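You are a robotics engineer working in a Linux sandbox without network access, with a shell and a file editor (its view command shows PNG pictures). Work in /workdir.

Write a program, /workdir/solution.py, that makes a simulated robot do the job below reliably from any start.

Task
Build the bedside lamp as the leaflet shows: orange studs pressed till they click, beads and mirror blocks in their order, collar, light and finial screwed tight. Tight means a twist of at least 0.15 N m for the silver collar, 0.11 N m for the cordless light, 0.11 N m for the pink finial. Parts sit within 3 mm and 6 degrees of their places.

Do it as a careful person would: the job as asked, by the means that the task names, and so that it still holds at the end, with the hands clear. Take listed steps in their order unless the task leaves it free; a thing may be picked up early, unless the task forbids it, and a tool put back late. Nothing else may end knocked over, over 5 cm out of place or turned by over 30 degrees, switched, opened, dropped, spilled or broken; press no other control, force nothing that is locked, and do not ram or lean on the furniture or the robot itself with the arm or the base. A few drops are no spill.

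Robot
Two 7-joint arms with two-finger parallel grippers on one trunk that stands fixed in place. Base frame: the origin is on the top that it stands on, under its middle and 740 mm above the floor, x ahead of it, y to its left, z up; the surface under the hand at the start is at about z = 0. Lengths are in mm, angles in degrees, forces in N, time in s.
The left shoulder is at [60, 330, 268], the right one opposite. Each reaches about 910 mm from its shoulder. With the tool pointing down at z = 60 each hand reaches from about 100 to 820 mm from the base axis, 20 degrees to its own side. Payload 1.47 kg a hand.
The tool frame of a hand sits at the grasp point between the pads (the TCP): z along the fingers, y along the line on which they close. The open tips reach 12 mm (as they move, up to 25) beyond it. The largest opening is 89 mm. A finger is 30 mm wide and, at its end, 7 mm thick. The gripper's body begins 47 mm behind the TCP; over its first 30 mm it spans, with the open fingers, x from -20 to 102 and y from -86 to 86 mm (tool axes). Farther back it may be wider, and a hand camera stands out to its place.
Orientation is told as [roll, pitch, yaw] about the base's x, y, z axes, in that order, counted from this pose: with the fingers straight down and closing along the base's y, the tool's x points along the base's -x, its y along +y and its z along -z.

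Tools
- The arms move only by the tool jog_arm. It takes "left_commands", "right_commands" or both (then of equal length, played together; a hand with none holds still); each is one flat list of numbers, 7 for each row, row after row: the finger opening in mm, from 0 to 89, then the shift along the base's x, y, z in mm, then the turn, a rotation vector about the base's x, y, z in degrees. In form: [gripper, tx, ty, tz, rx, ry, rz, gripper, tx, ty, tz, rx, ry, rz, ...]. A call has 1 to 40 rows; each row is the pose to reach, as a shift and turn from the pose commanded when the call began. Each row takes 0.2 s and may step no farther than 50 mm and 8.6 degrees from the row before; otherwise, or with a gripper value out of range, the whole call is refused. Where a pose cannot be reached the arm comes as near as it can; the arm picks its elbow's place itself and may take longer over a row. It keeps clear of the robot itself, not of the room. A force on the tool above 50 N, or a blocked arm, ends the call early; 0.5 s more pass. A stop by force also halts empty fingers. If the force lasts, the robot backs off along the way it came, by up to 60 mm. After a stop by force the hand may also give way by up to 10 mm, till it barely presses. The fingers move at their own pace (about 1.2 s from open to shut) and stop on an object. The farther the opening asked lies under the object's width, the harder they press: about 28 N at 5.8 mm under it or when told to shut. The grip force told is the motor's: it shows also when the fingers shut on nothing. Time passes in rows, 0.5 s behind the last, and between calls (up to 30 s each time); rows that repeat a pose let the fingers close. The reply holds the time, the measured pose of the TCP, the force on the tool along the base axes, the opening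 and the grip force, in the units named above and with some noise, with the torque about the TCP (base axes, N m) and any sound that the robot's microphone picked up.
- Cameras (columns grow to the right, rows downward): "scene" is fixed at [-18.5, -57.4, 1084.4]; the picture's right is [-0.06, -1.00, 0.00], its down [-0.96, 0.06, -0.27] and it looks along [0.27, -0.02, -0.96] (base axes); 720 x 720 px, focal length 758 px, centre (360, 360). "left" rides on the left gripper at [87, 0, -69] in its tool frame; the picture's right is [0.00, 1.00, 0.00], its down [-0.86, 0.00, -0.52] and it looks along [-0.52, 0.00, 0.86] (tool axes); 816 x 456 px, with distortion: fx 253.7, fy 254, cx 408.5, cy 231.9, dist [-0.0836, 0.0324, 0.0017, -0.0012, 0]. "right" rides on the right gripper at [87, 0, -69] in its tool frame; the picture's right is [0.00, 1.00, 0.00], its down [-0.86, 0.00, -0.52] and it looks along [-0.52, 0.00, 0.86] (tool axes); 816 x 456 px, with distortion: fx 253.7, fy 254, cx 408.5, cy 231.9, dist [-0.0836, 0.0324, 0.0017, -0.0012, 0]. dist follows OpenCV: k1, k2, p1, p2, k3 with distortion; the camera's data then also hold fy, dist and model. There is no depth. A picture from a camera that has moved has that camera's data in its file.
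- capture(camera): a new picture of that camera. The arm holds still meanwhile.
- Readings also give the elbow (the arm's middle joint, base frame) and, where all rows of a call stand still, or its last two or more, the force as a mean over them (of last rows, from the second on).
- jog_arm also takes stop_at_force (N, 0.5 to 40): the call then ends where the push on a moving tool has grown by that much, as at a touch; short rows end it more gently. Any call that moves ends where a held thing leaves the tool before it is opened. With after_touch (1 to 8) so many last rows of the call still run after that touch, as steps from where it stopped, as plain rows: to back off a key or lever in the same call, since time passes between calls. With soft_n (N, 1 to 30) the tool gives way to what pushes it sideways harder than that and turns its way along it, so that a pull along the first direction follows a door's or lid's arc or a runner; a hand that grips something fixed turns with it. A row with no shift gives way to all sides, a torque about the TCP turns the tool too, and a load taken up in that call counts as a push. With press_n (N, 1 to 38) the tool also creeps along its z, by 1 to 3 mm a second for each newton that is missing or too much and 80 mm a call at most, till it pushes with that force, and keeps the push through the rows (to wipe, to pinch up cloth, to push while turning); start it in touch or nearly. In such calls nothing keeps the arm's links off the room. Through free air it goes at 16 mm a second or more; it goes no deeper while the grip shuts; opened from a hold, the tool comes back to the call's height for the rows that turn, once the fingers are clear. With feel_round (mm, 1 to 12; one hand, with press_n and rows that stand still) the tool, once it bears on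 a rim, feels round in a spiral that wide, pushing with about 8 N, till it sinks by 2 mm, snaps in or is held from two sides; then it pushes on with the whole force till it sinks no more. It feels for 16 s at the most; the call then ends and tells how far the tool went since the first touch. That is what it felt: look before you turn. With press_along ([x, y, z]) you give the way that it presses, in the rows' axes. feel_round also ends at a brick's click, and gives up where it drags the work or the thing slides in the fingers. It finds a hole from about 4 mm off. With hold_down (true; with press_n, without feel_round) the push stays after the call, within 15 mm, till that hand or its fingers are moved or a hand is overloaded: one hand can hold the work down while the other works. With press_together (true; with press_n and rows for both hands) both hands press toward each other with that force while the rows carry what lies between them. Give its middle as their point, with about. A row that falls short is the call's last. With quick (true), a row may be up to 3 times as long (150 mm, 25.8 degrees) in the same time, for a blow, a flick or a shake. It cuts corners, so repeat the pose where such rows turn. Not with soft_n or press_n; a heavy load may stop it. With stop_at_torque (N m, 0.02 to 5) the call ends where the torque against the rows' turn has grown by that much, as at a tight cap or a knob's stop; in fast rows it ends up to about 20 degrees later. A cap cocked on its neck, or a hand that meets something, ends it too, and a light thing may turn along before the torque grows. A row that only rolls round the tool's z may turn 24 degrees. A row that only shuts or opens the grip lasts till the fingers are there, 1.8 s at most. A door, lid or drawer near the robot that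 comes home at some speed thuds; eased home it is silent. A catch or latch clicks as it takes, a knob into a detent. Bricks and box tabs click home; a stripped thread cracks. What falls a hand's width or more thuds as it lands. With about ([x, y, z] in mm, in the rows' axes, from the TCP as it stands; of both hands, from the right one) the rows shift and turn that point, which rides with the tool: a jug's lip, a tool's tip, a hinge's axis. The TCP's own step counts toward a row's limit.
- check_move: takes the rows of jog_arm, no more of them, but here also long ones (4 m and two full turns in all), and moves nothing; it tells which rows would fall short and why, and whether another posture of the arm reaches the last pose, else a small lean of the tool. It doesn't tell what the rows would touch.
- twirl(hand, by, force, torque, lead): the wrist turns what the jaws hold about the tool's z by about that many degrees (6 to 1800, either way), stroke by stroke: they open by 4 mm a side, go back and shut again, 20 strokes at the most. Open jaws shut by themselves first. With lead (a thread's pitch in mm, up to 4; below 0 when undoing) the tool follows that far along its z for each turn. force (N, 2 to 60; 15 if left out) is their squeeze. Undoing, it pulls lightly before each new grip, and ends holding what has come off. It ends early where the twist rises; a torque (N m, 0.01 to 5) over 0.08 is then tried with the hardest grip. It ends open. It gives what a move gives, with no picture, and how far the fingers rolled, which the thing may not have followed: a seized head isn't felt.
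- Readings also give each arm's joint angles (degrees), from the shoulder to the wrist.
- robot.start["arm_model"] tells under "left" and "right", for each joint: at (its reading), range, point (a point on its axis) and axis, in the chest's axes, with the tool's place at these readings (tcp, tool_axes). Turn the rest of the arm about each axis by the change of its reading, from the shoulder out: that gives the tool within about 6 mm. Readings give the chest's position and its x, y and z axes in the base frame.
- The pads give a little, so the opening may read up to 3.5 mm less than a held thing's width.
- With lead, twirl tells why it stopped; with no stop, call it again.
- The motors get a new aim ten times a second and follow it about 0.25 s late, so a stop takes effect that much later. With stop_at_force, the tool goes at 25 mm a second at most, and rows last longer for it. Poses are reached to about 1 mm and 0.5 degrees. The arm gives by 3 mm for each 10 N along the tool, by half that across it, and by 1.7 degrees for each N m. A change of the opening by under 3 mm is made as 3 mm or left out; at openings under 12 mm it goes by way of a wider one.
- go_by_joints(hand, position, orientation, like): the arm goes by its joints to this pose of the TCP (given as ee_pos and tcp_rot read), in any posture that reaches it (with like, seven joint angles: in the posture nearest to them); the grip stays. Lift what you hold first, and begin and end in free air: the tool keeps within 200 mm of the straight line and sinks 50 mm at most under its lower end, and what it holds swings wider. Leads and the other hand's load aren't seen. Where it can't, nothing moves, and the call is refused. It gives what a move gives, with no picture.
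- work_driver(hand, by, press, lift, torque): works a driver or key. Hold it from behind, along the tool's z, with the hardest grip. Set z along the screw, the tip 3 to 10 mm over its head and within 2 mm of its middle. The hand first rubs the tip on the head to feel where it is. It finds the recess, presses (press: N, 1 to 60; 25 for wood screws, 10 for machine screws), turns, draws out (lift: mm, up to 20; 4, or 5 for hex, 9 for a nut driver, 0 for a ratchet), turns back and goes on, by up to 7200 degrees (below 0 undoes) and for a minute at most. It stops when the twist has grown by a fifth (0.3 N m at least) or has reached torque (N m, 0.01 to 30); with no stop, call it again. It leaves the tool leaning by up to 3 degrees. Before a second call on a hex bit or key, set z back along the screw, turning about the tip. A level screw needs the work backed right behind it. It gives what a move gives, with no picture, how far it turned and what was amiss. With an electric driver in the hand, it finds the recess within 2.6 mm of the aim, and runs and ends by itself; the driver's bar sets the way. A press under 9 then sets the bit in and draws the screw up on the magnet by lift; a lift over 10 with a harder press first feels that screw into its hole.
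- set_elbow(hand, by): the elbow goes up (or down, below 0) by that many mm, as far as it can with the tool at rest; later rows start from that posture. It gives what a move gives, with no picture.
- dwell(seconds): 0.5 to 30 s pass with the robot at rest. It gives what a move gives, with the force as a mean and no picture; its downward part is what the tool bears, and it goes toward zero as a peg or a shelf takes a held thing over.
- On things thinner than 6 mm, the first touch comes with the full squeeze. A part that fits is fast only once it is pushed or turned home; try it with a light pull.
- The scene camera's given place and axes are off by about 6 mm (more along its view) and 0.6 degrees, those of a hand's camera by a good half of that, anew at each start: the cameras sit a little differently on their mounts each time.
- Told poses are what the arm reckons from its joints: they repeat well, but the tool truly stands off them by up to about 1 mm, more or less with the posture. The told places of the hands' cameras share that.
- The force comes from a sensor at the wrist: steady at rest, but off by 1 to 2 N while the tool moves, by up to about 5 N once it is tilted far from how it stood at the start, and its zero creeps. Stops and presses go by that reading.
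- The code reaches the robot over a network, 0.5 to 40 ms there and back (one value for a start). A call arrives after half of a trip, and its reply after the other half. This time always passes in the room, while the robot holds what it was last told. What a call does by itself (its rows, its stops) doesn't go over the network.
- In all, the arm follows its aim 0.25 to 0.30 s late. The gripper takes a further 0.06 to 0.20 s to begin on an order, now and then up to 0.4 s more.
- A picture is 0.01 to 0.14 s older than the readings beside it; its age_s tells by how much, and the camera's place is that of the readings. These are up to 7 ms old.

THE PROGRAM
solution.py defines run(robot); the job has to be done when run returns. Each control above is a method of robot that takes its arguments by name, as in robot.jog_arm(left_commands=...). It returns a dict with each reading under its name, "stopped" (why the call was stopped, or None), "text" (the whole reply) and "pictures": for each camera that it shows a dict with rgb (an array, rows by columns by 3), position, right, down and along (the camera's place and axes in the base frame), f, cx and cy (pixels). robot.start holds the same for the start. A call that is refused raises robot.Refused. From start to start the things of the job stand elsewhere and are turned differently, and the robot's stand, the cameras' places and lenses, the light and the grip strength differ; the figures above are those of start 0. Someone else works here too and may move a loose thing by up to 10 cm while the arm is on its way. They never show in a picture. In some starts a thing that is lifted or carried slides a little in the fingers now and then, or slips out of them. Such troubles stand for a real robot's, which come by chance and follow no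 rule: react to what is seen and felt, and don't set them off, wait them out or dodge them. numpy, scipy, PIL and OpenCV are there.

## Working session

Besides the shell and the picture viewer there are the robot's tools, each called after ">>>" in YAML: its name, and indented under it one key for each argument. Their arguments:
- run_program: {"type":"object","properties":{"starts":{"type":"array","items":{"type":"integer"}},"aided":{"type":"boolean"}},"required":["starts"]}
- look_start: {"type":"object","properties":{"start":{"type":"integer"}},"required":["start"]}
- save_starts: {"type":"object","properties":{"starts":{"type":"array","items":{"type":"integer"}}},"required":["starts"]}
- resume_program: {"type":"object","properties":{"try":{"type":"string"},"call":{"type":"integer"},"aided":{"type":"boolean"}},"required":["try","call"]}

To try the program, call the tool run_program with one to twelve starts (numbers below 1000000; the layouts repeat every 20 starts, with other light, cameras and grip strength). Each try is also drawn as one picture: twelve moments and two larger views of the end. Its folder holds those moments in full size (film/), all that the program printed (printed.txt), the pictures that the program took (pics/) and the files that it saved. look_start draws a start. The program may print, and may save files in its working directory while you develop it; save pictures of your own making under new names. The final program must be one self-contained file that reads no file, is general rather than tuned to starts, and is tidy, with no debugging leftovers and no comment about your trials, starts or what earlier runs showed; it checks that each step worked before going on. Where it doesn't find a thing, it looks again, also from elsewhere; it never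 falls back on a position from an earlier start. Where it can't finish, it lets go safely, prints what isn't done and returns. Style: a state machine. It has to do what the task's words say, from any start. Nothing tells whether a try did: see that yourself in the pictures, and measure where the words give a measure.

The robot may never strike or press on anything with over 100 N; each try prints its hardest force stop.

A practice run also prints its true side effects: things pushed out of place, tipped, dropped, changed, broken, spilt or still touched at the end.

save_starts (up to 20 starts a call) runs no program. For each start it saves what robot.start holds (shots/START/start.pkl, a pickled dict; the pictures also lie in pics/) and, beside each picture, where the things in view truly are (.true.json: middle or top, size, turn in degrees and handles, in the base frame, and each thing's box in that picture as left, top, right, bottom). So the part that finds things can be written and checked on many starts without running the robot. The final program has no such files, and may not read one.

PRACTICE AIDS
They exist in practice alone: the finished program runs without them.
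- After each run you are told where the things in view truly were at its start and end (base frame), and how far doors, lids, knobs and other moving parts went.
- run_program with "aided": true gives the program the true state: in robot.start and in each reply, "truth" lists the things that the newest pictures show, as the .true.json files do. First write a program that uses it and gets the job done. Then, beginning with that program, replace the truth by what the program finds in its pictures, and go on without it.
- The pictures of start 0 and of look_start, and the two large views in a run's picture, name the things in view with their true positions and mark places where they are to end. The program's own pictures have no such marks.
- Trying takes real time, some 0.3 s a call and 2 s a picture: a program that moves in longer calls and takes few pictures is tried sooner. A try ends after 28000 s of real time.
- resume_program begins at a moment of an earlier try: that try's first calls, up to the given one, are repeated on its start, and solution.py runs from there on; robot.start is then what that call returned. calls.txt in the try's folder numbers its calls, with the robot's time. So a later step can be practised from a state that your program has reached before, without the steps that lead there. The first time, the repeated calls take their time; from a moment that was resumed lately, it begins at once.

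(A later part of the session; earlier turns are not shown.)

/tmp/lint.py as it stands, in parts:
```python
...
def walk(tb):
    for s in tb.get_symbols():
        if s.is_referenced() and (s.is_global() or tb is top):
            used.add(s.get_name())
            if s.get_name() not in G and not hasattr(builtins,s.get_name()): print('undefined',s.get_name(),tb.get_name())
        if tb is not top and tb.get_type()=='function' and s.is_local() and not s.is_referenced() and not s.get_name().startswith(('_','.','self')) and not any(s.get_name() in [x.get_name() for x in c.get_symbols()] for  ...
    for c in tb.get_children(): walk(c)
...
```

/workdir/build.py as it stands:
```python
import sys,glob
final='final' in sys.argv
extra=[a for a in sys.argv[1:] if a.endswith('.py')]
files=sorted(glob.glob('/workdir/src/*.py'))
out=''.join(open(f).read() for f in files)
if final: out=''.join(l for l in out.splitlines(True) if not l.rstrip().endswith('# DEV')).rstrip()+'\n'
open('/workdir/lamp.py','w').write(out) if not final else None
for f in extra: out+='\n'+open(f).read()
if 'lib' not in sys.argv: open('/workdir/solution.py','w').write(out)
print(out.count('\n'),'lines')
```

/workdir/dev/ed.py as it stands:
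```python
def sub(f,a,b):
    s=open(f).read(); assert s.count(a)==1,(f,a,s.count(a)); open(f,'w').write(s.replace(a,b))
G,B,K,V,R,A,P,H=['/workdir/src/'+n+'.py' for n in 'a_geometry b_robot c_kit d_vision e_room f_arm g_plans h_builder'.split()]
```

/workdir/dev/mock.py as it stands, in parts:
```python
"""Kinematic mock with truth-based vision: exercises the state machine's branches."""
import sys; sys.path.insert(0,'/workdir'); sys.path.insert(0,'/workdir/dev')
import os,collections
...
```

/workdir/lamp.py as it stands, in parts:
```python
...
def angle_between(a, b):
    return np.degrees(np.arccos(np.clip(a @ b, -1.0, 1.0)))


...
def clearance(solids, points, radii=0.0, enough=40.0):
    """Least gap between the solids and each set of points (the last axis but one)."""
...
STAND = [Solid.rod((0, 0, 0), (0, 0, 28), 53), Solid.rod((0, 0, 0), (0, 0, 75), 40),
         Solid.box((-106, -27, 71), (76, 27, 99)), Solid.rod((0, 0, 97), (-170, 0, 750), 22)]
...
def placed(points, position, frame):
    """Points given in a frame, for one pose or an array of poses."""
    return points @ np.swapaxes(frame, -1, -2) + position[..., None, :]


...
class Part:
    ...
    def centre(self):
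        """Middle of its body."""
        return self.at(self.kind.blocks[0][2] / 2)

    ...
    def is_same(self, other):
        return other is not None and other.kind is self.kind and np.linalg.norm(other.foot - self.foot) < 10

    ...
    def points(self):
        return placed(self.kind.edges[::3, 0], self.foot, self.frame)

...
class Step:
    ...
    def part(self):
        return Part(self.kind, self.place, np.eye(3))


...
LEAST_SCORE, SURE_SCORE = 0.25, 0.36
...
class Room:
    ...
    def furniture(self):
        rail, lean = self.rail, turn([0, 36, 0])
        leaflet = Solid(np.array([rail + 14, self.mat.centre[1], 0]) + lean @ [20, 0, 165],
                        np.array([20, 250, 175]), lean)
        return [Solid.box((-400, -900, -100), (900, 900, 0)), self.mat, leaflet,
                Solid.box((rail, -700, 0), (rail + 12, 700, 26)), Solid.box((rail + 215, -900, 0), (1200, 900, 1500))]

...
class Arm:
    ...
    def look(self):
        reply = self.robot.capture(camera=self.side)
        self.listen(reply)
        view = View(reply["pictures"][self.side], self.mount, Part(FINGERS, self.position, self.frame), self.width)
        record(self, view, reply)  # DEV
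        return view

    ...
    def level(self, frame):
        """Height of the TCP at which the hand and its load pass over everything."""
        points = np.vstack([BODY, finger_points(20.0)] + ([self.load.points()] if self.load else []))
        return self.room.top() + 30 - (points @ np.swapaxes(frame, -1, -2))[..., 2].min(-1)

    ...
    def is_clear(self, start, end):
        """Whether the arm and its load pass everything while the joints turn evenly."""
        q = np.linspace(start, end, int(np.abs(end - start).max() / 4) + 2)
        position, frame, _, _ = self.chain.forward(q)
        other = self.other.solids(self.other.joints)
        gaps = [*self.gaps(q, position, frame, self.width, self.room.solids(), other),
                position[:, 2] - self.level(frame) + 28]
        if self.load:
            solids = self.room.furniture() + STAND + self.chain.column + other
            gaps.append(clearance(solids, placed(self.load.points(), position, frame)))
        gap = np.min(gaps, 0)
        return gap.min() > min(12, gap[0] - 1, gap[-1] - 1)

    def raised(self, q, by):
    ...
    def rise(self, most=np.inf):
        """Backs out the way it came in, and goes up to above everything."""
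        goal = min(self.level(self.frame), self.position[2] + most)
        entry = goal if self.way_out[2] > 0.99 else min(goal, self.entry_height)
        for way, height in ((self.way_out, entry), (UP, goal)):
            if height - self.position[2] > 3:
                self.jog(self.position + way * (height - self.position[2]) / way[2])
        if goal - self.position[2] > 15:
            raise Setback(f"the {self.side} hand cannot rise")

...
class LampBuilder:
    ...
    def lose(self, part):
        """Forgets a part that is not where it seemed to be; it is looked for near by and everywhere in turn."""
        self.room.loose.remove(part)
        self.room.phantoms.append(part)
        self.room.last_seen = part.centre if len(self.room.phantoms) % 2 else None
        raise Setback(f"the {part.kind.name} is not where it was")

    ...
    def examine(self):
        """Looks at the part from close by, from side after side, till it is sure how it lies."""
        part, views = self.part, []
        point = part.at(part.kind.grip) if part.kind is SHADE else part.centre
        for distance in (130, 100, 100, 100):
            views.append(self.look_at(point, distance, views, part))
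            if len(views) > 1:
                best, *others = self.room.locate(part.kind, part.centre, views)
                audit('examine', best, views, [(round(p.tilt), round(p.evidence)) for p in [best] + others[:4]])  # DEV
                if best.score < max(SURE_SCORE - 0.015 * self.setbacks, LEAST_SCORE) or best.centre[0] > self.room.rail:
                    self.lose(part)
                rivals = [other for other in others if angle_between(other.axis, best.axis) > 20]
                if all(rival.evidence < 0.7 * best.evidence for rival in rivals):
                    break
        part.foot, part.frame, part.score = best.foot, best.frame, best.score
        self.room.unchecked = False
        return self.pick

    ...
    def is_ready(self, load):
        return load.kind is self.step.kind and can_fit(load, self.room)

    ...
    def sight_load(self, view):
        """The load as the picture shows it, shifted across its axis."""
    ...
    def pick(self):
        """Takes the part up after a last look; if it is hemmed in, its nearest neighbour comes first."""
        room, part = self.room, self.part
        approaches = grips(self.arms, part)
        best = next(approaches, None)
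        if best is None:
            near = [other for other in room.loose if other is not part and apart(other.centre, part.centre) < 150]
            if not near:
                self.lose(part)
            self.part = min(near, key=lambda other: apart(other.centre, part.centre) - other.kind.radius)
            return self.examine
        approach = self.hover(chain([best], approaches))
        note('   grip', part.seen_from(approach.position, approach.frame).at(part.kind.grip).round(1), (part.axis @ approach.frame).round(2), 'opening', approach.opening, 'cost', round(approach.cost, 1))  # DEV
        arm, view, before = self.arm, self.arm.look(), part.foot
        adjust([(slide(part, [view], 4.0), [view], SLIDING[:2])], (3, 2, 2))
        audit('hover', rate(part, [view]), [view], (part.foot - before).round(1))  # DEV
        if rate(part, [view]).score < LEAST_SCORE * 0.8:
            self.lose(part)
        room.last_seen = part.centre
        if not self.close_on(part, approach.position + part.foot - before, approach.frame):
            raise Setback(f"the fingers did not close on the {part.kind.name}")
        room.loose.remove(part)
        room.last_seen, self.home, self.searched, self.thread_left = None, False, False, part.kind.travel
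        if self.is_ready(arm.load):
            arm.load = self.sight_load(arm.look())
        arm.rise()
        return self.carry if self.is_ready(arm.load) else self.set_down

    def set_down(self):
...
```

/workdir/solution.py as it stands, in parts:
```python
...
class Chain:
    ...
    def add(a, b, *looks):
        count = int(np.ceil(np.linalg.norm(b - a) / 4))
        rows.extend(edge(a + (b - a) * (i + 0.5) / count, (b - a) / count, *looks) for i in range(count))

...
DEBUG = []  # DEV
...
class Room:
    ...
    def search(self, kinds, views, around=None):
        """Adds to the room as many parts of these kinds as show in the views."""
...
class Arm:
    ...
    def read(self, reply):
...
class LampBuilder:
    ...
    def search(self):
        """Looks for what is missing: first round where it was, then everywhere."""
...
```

View /workdir/pics/m.png

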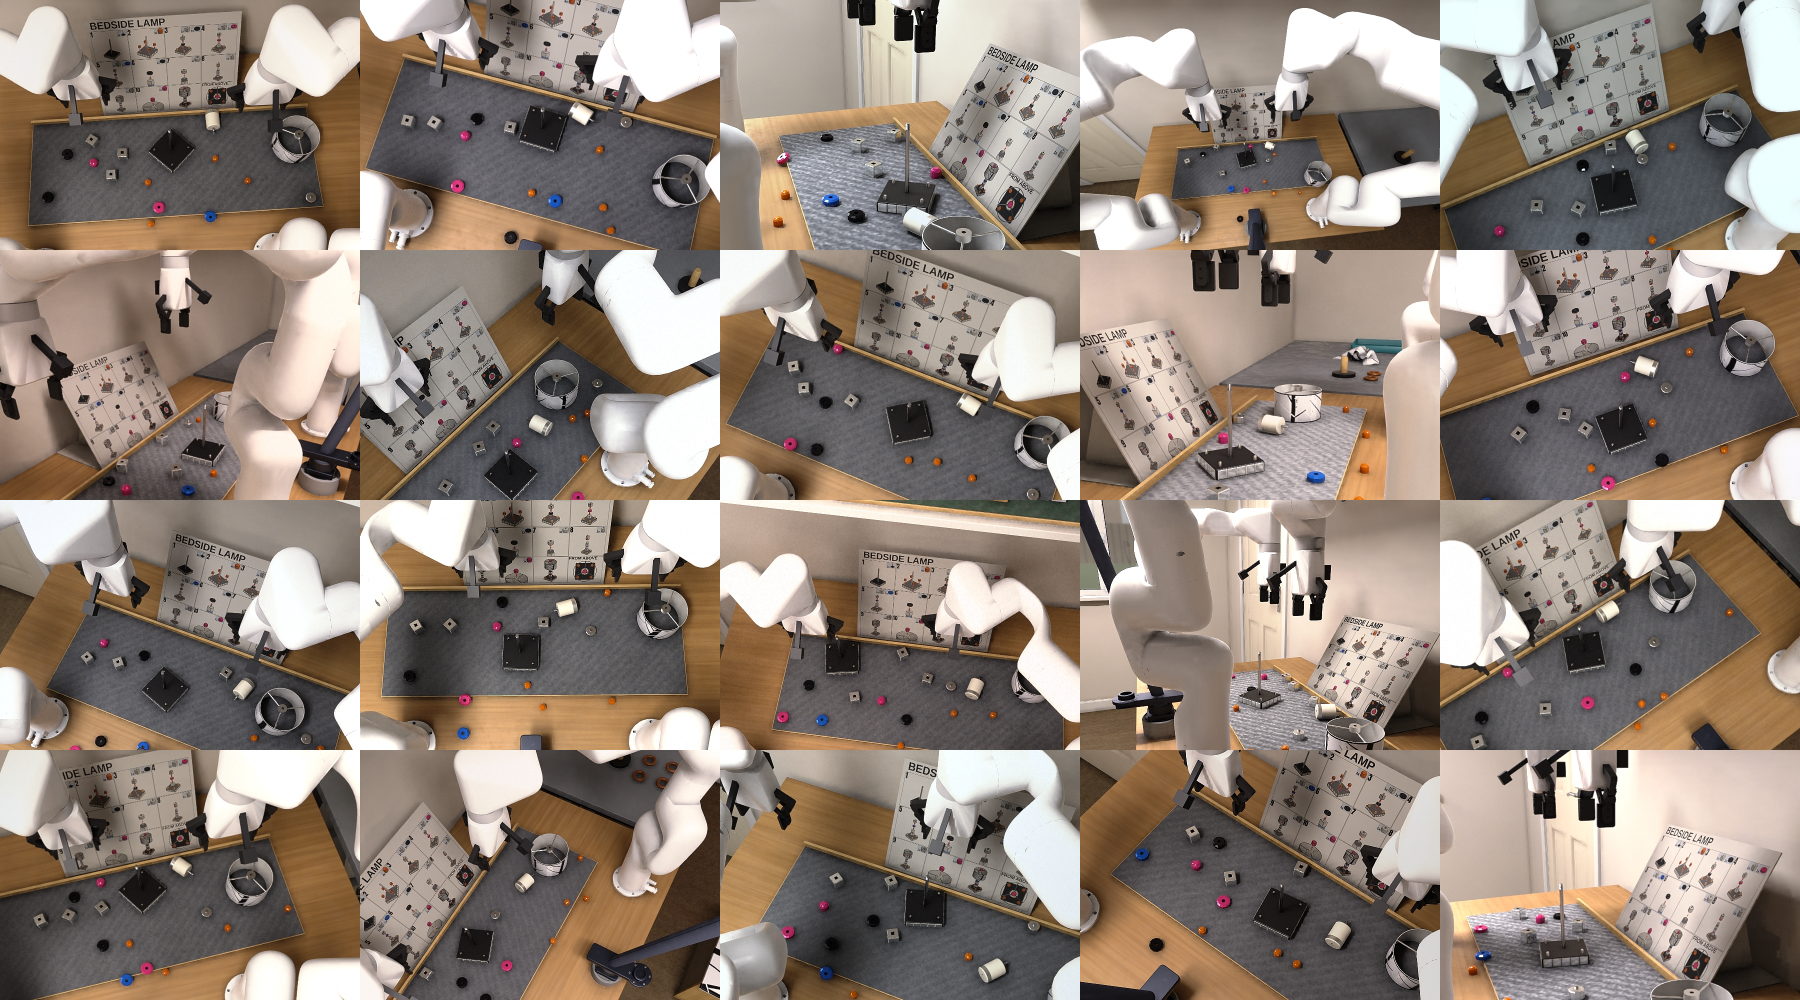

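View /workdir/runs/022_start102/film.png

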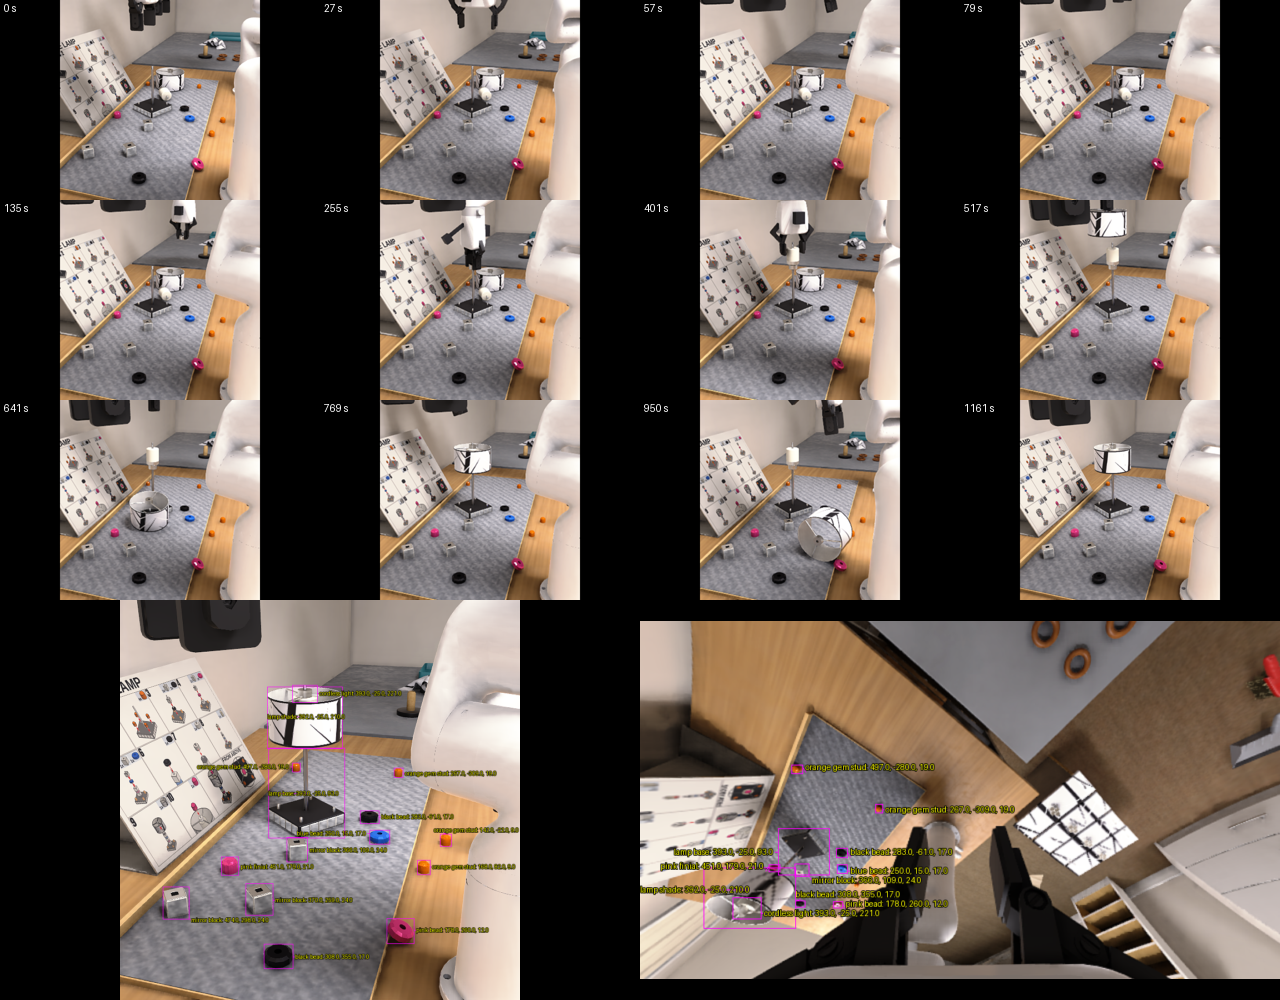

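```bash
cd /workdir && rm -rf src_v7 && cp -r src src_v7 && cat > /tmp/e.py <<'E'
import sys; sys.path.insert(0,'/workdir/dev')
from ed import *
sub(A,'''        other = self.other.solids(self.other.joints)
        gaps = [*self.gaps(q, position, frame, self.width, self.room.solids(), other),
                position[:, 2] - self.level(frame) + 28]
        if self.load:
            solids = self.room.furniture() + STAND + self.chain.column + other
            gaps.append(clearance(solids, placed(self.load.points(), position, frame)))
        gap = np.min(gaps, 0)
        return gap.min() > min(12, gap[0] - 1, gap[-1] - 1)
''','''        solids, other = self.room.solids(), self.other.solids(self.other.joints)
        gaps = [*self.gaps(q, position, frame, self.width, solids, other)]
        if self.load:
            load = placed(self.load.points(), position, frame)
            gaps.append(clearance(solids + STAND + self.chain.column + other, load))
        return all(gap.min() > min(12, gap[0] - 1, gap[-1] - 1)
                   for gap in (np.min(gaps, 0), position[:, 2] - self.level(frame) + 28))
''')
sub(A,'''        """Backs out the way it came in, and goes up to above everything."""''',
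'''        """Backs out the way it came in, and goes up to above everything, or nearly if its reach ends there."""''')
sub(A,'''        if goal - self.position[2] > 15:
''','''        if goal - self.position[2] > (15 if self.stopped else 80):
''')
sub(H,'''                if best.score < max(SURE_SCORE - 0.015 * self.setbacks, LEAST_SCORE) or best.centre[0] > self.room.rail:
                    self.lose(part)
                rivals = [other for other in others if angle_between(other.axis, best.axis) > 20]
                if all(rival.evidence < 0.7 * best.evidence for rival in rivals):
''','''                sure = best.score > SURE_SCORE - 0.015 * self.setbacks
                expected = best.is_same(part) and angle_between(best.axis, part.axis) < 10
                if best.score < LEAST_SCORE or not (sure or expected) or best.centre[0] > self.room.rail:
                    self.lose(part)
                rivals = [other for other in others if angle_between(other.axis, best.axis) > 20]
                if sure and all(rival.evidence < 0.7 * best.evidence for rival in rivals):
''')
sub(H,'''        if self.is_ready(arm.load):
            arm.load = self.sight_load(arm.look())
        arm.rise()
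        return self.carry if self.is_ready(arm.load) else self.set_down
''','''        straight = part.tilt < 8 or not part.kind.large      # a tipped shade sits crooked in the fingers
        if straight and self.is_ready(arm.load):
            arm.load = self.sight_load(arm.look())
        arm.rise()
        return self.carry if straight and self.is_ready(arm.load) else self.set_down
''')
E
python3 /tmp/e.py && python3 build.py lib && cat dev/mock.py | head -90
```

```text
1931 lines
"""Kinematic mock with truth-based vision: exercises the state machine's branches."""
import sys; sys.path.insert(0,'/workdir'); sys.path.insert(0,'/workdir/dev')
import os,collections
from plan0 import *
import lamp
class Refused(Exception): pass
class World:
    Refused=Refused
    def __init__(w,s,p):
        b=setup(s); w.start=pickle.load(open(f'/workdir/shots/{s}/start.pkl','rb')); w.start.setdefault('time',0); w.p=p; w.r=np.random.default_rng(s+int(os.environ.get('SEED',0)))
        w.mat,w.base,w.parts=b.room.mat,b.room.base,b.room.loose; w.on=[]; w.fast=set()
        have=collections.Counter(q.kind for q in w.parts)
        for i,k in enumerate((collections.Counter(st.kind for st in LEAFLET)-have).elements()): w.parts.append(resting(k,np.array([260+40*i,-200.,0]),10))
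        w.A={a.side:dict(c=a.chain,q=a.joints.copy(),w=88.8,held=None,F=np.zeros(3),deep=0) for a in b.arms}; w.heard=None; w.t=0
    def luck(w,f=1): return w.r.random()<w.p*f
    def things(w):
        return w.parts+w.on+[w.base]+[a['held'].moved(*a['c'].pose(a['q'])) for a in w.A.values() if a['held']]
    def true(w,part,within):
        T=[t for t in w.things() if t.kind.name==part.kind.name and np.linalg.norm(t.centre-part.centre)<within]
        return min(T,key=lambda t:np.linalg.norm(t.centre-part.centre)) if T else None
    def reply(w,stop=None):
        w.t+=1; r=dict(stopped=stop,text='',time=w.t,heard=w.heard); w.heard=None
        for s,a in w.A.items():
            p,f=a['c'].pose(a['q']); r.update({s+'_ee_pos':p,s+'_tcp_rot':Rotation.from_matrix(f@TOOL_DOWN).as_euler('xyz',degrees=True),s+'_joint angles':a['q'],s+'_contact_force':a['F'],s+'_grip_width':a['w']})
        return r
    def goto(w,a,p,f):
        p0,f0=a['c'].pose(a['q']); v=turn_between(f0,f)
        for s in np.linspace(0,1,5)[1:]: a['q']=a['c'].follow(a['q'][None],(p0+(p-p0)*s)[None],(turn(v*s)@f0)[None],5)[0][0]
    def seat(w,part):
        for st in LEAFLET:
            pl=st.part.moved(w.base.foot,w.base.frame)
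            if st.kind is part.kind and apart(pl.foot,part.foot)<4 and part.foot[2]<pl.foot[2]+st.lead_in+30 and not any(pl.is_same(o) for o in w.on): return st,pl
        return None,None
    def drop(w,a,slip=False):
        part=a['held'].moved(*a['c'].pose(a['q'])); a['held']=None; st,pl=w.seat(part)
        if st and part.foot[2]<pl.foot[2]+st.lead_in and not (part.kind is STUD and id(st) not in w.fast and w.luck(3)): w.on.append(pl); return
        if st or slip: part=resting(part.kind,np.array([w.r.uniform(230,420),w.r.uniform(-300,300),0]),10) if slip else resting(part.kind,w.base.foot+heading(w.r.uniform(0,360))*100,10)
        w.parts.append(landed(part))
    def jog_arm(w,left_commands=None,right_commands=None,stop_at_force=None,press_n=None,feel_round=None,press_along=None):
        a=w.A['left' if left_commands else 'right']; rows=np.reshape(left_commands or right_commands,(-1,7)); assert len(rows)<=40
        d=np.diff(np.vstack([np.zeros(7),rows]),axis=0); assert np.linalg.norm(d[:,1:4],axis=1).max()<=50 and np.linalg.norm(d[:,4:],axis=1).max()<=8.6
        row=rows[-1]; p,f=a['c'].pose(a['q']); stop=None; goal=p+row[1:4]-UP*(a['deep']+(80 if press_n else 0)); floor=-1e3
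        if a['held']:
            part=a['held'].moved(p,f); st,pl=w.seat(part)
            if st:
                floor=max(p[2]-(part.foot[2]-pl.foot[2])+(3.5 if st.kind.twist and id(st) not in w.fast else 0),130 if st.kind is not STUD else 0)
                if part.foot[2]>pl.foot[2]+st.lead_in-.5 and w.luck(1 if press_n else 8): floor=p[2]-(part.foot[2]-pl.foot[2])+st.lead_in
                elif press_n and st.kind is STUD and not w.luck(5): w.fast.add(id(st)); w.heard=None if w.luck(2) else 'snap'
                elif stop_at_force and row[3]>0 and id(st) in w.fast: return w.reply('force')
        elif a['w']<2:
            for st,pl in [(st,st.part.moved(w.base.foot,w.base.frame)) for st in LEAFLET[:4]]:
                if apart(pl.foot,p)<5 and any(pl.is_same(o) for o in w.on):
                    floor=pl.foot[2]+18+tip_reach(0)
                    if floor-goal[2]>7 and id(st) not in w.fast: w.fast.add(id(st)); w.heard='snap'
        a['deep']=0
        if goal[2]<floor:
            if stop_at_force or press_n: stop='force'
            else: a['deep']=floor-goal[2]
            goal[2]=floor
        a['F']=UP*a['deep']/0.3; w.goto(a,goal,turn(row[4:])@f); p,f=a['c'].pose(a['q'])
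        if a['held'] and row[0]>a['held'].kind.width: w.drop(a)
        if not a['held']:
            was,a['w']=a['w'],row[0]
            for L in (w.parts,w.on):
                for t in list(L):
                    g=t.seen_from(p,f).at(t.kind.grip)
                    if row[0]<5<was and abs(g[1])<6 and abs(g[0])<14 and -8<g[2]<30 and not a['held']: a['held']=t.seen_from(p,f); L.remove(t); a['w']=t.kind.width
        return w.reply(stop)
    def go_by_joints(w,hand,position,orientation,like):
        a=w.A[hand]
        if w.luck(.5): raise Refused('no')
        a['q']=np.array(like)
        if a['held'] and w.luck(): w.drop(a,True); a['w']=0
        if w.luck(.15) and w.parts:
            i=w.r.integers(len(w.parts)); t=w.parts[i]; c=np.clip(t.centre+heading(w.r.uniform(0,360))*70,[220,-350,0],[420,350,99])
            if all(apart(c,o.centre)>t.kind.radius+o.kind.radius*1.4+15 for o in w.parts+[w.base] if o is not t): w.parts[i]=resting(t.kind,c,10,90*(t.tilt>45),t.yaw)
        if w.luck(.03):
            d=heading(w.r.uniform(0,360))*30
            for t in w.on+[w.base]: t.foot=t.foot+d
        return w.reply()
    def twirl(w,hand,by,force,torque,lead):
        a=w.A[hand]; stop=None
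        if a['held']: w.drop(a); a['w']+=14
        elif not w.luck(3):
            stop='the twist at the wrist rose to the torque asked for'; w.fast.add(id(LEAFLET[len(w.on)-1]))
        return w.reply(stop)
    def check_move(w,**k): return dict(text='no' if w.luck() else 'every row is in reach')
    def capture(w,camera): return dict(pictures={camera:None})
class FakeView:
    def __init__(v,pic,mount,fingers,opening): v.fingers=fingers; v.position=fingers.foot+fingers.frame@LENS; v.number=0; v.truth=[]
```

```bash
cd /workdir && export OMP_NUM_THREADS=1 OPENBLAS_NUM_THREADS=1; (timeout 550 python3 dev/mock.py 0.02 3 10 18 > /tmp/m1.txt 2>&1 &) ; timeout 550 python3 dev/mock.py 0.0 2 12 16 > /tmp/m2.txt 2>&1; sleep 5; grep -v "may not be tight" /tmp/m1.txt | cut -c1-200 | tail -40; echo ======; grep -v "may not be tight" /tmp/m2.txt | cut -c1-200 | tail -20
```

```text
===== 3 /tmp/mock10647
Step 5: the black bead is not where it was.
Step 11: the black bead is not where it was.
Step 13: the cordless light is not where it was.
Step 13: the cordless light is not where it was.
Step 15: the pink finial does not show in its place.
The lamp is built.
on 15 fast 7 calls 628 106s
===== 10 /tmp/mock10647
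The lamp is built.
on 15 fast 7 calls 540 114s
===== 18 /tmp/mock10647
======
===== 2 /tmp/mock10646
The lamp is built.
on 15 fast 7 calls 473 77s
===== 12 /tmp/mock10646
The lamp is built.
on 15 fast 7 calls 454 65s
===== 16 /tmp/mock10646
The lamp is built.
on 15 fast 7 calls 463 77s
```

```bash
cd /workdir && export OMP_NUM_THREADS=1 OPENBLAS_NUM_THREADS=1; sleep 60; grep -v "may not be tight" /tmp/m1.txt | tail -6; python3 build.py final; awk 'length>120' solution.py; python3 - <<'E'
import ast,re
src=open('/workdir/solution.py').read(); tree=ast.parse(src)
names=set()
for n in ast.walk(tree):
    if isinstance(n,(ast.FunctionDef,ast.ClassDef)): names.add(n.name)
for n in tree.body:
    if isinstance(n,ast.Assign):
        for t in n.targets:
            for x in ast.walk(t):
                if isinstance(x,ast.Name): names.add(x.id)
    if isinstance(n,(ast.Import,ast.ImportFrom)):
        for a in n.names: names.add(a.asname or a.name)
for n in ast.walk(tree):
    if isinstance(n,ast.Attribute) and isinstance(n.ctx,ast.Store): names.add(n.attr)
print('once:',[n for n in names if len(re.findall(r'\b'+n+r'\b',src))<2])
print(re.findall(r'\b(?:note|audit|trace|record|in_hand|dump|DEBUG|truth|open)\(',src))
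print([l for l in src.splitlines() if '#' in l and '-----' not in l and re.search('start [0-9]|run|trial|seen in',l.split('#')[1])])
E
```

```text
The lamp is built.
on 15 fast 7 calls 628 106s
===== 10 /tmp/mock10647
The lamp is built.
on 15 fast 7 calls 540 114s
===== 18 /tmp/mock10647
1871 lines
once: ['__post_init__']
[]
[]
```

```bash
cd /workdir && sleep 45; cat /tmp/m1.txt | tail -22 | cut -c1-160; pgrep -af mock.py
```

```text
Step 13: the cordless light is not where it was.
Step 13: the cordless light may not be tight yet.
Step 15: the pink finial may not be tight yet.
Step 15: the pink finial does not show in its place.
The lamp is built.
on 15 fast 7 calls 628 106s
===== 10 /tmp/mock10647
Step 12: the silver collar may not be tight yet.
Step 13: the cordless light may not be tight yet.
Step 15: the pink finial may not be tight yet.
The lamp is built.
on 15 fast 7 calls 540 114s
===== 18 /tmp/mock10647
Step 5: the black bead has slid in the fingers.
Step 8: the mirror block slipped out of the fingers.
Step 8: the mirror block does not show in its place.
Step 12: the silver collar may not be tight yet.
Step 13: the cordless light may not be tight yet.
Step 15: the pink finial is not where it was.
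Step 15: the pink finial may not be tight yet.
The lamp is built.
on 15 fast 7 calls 630 90s
```

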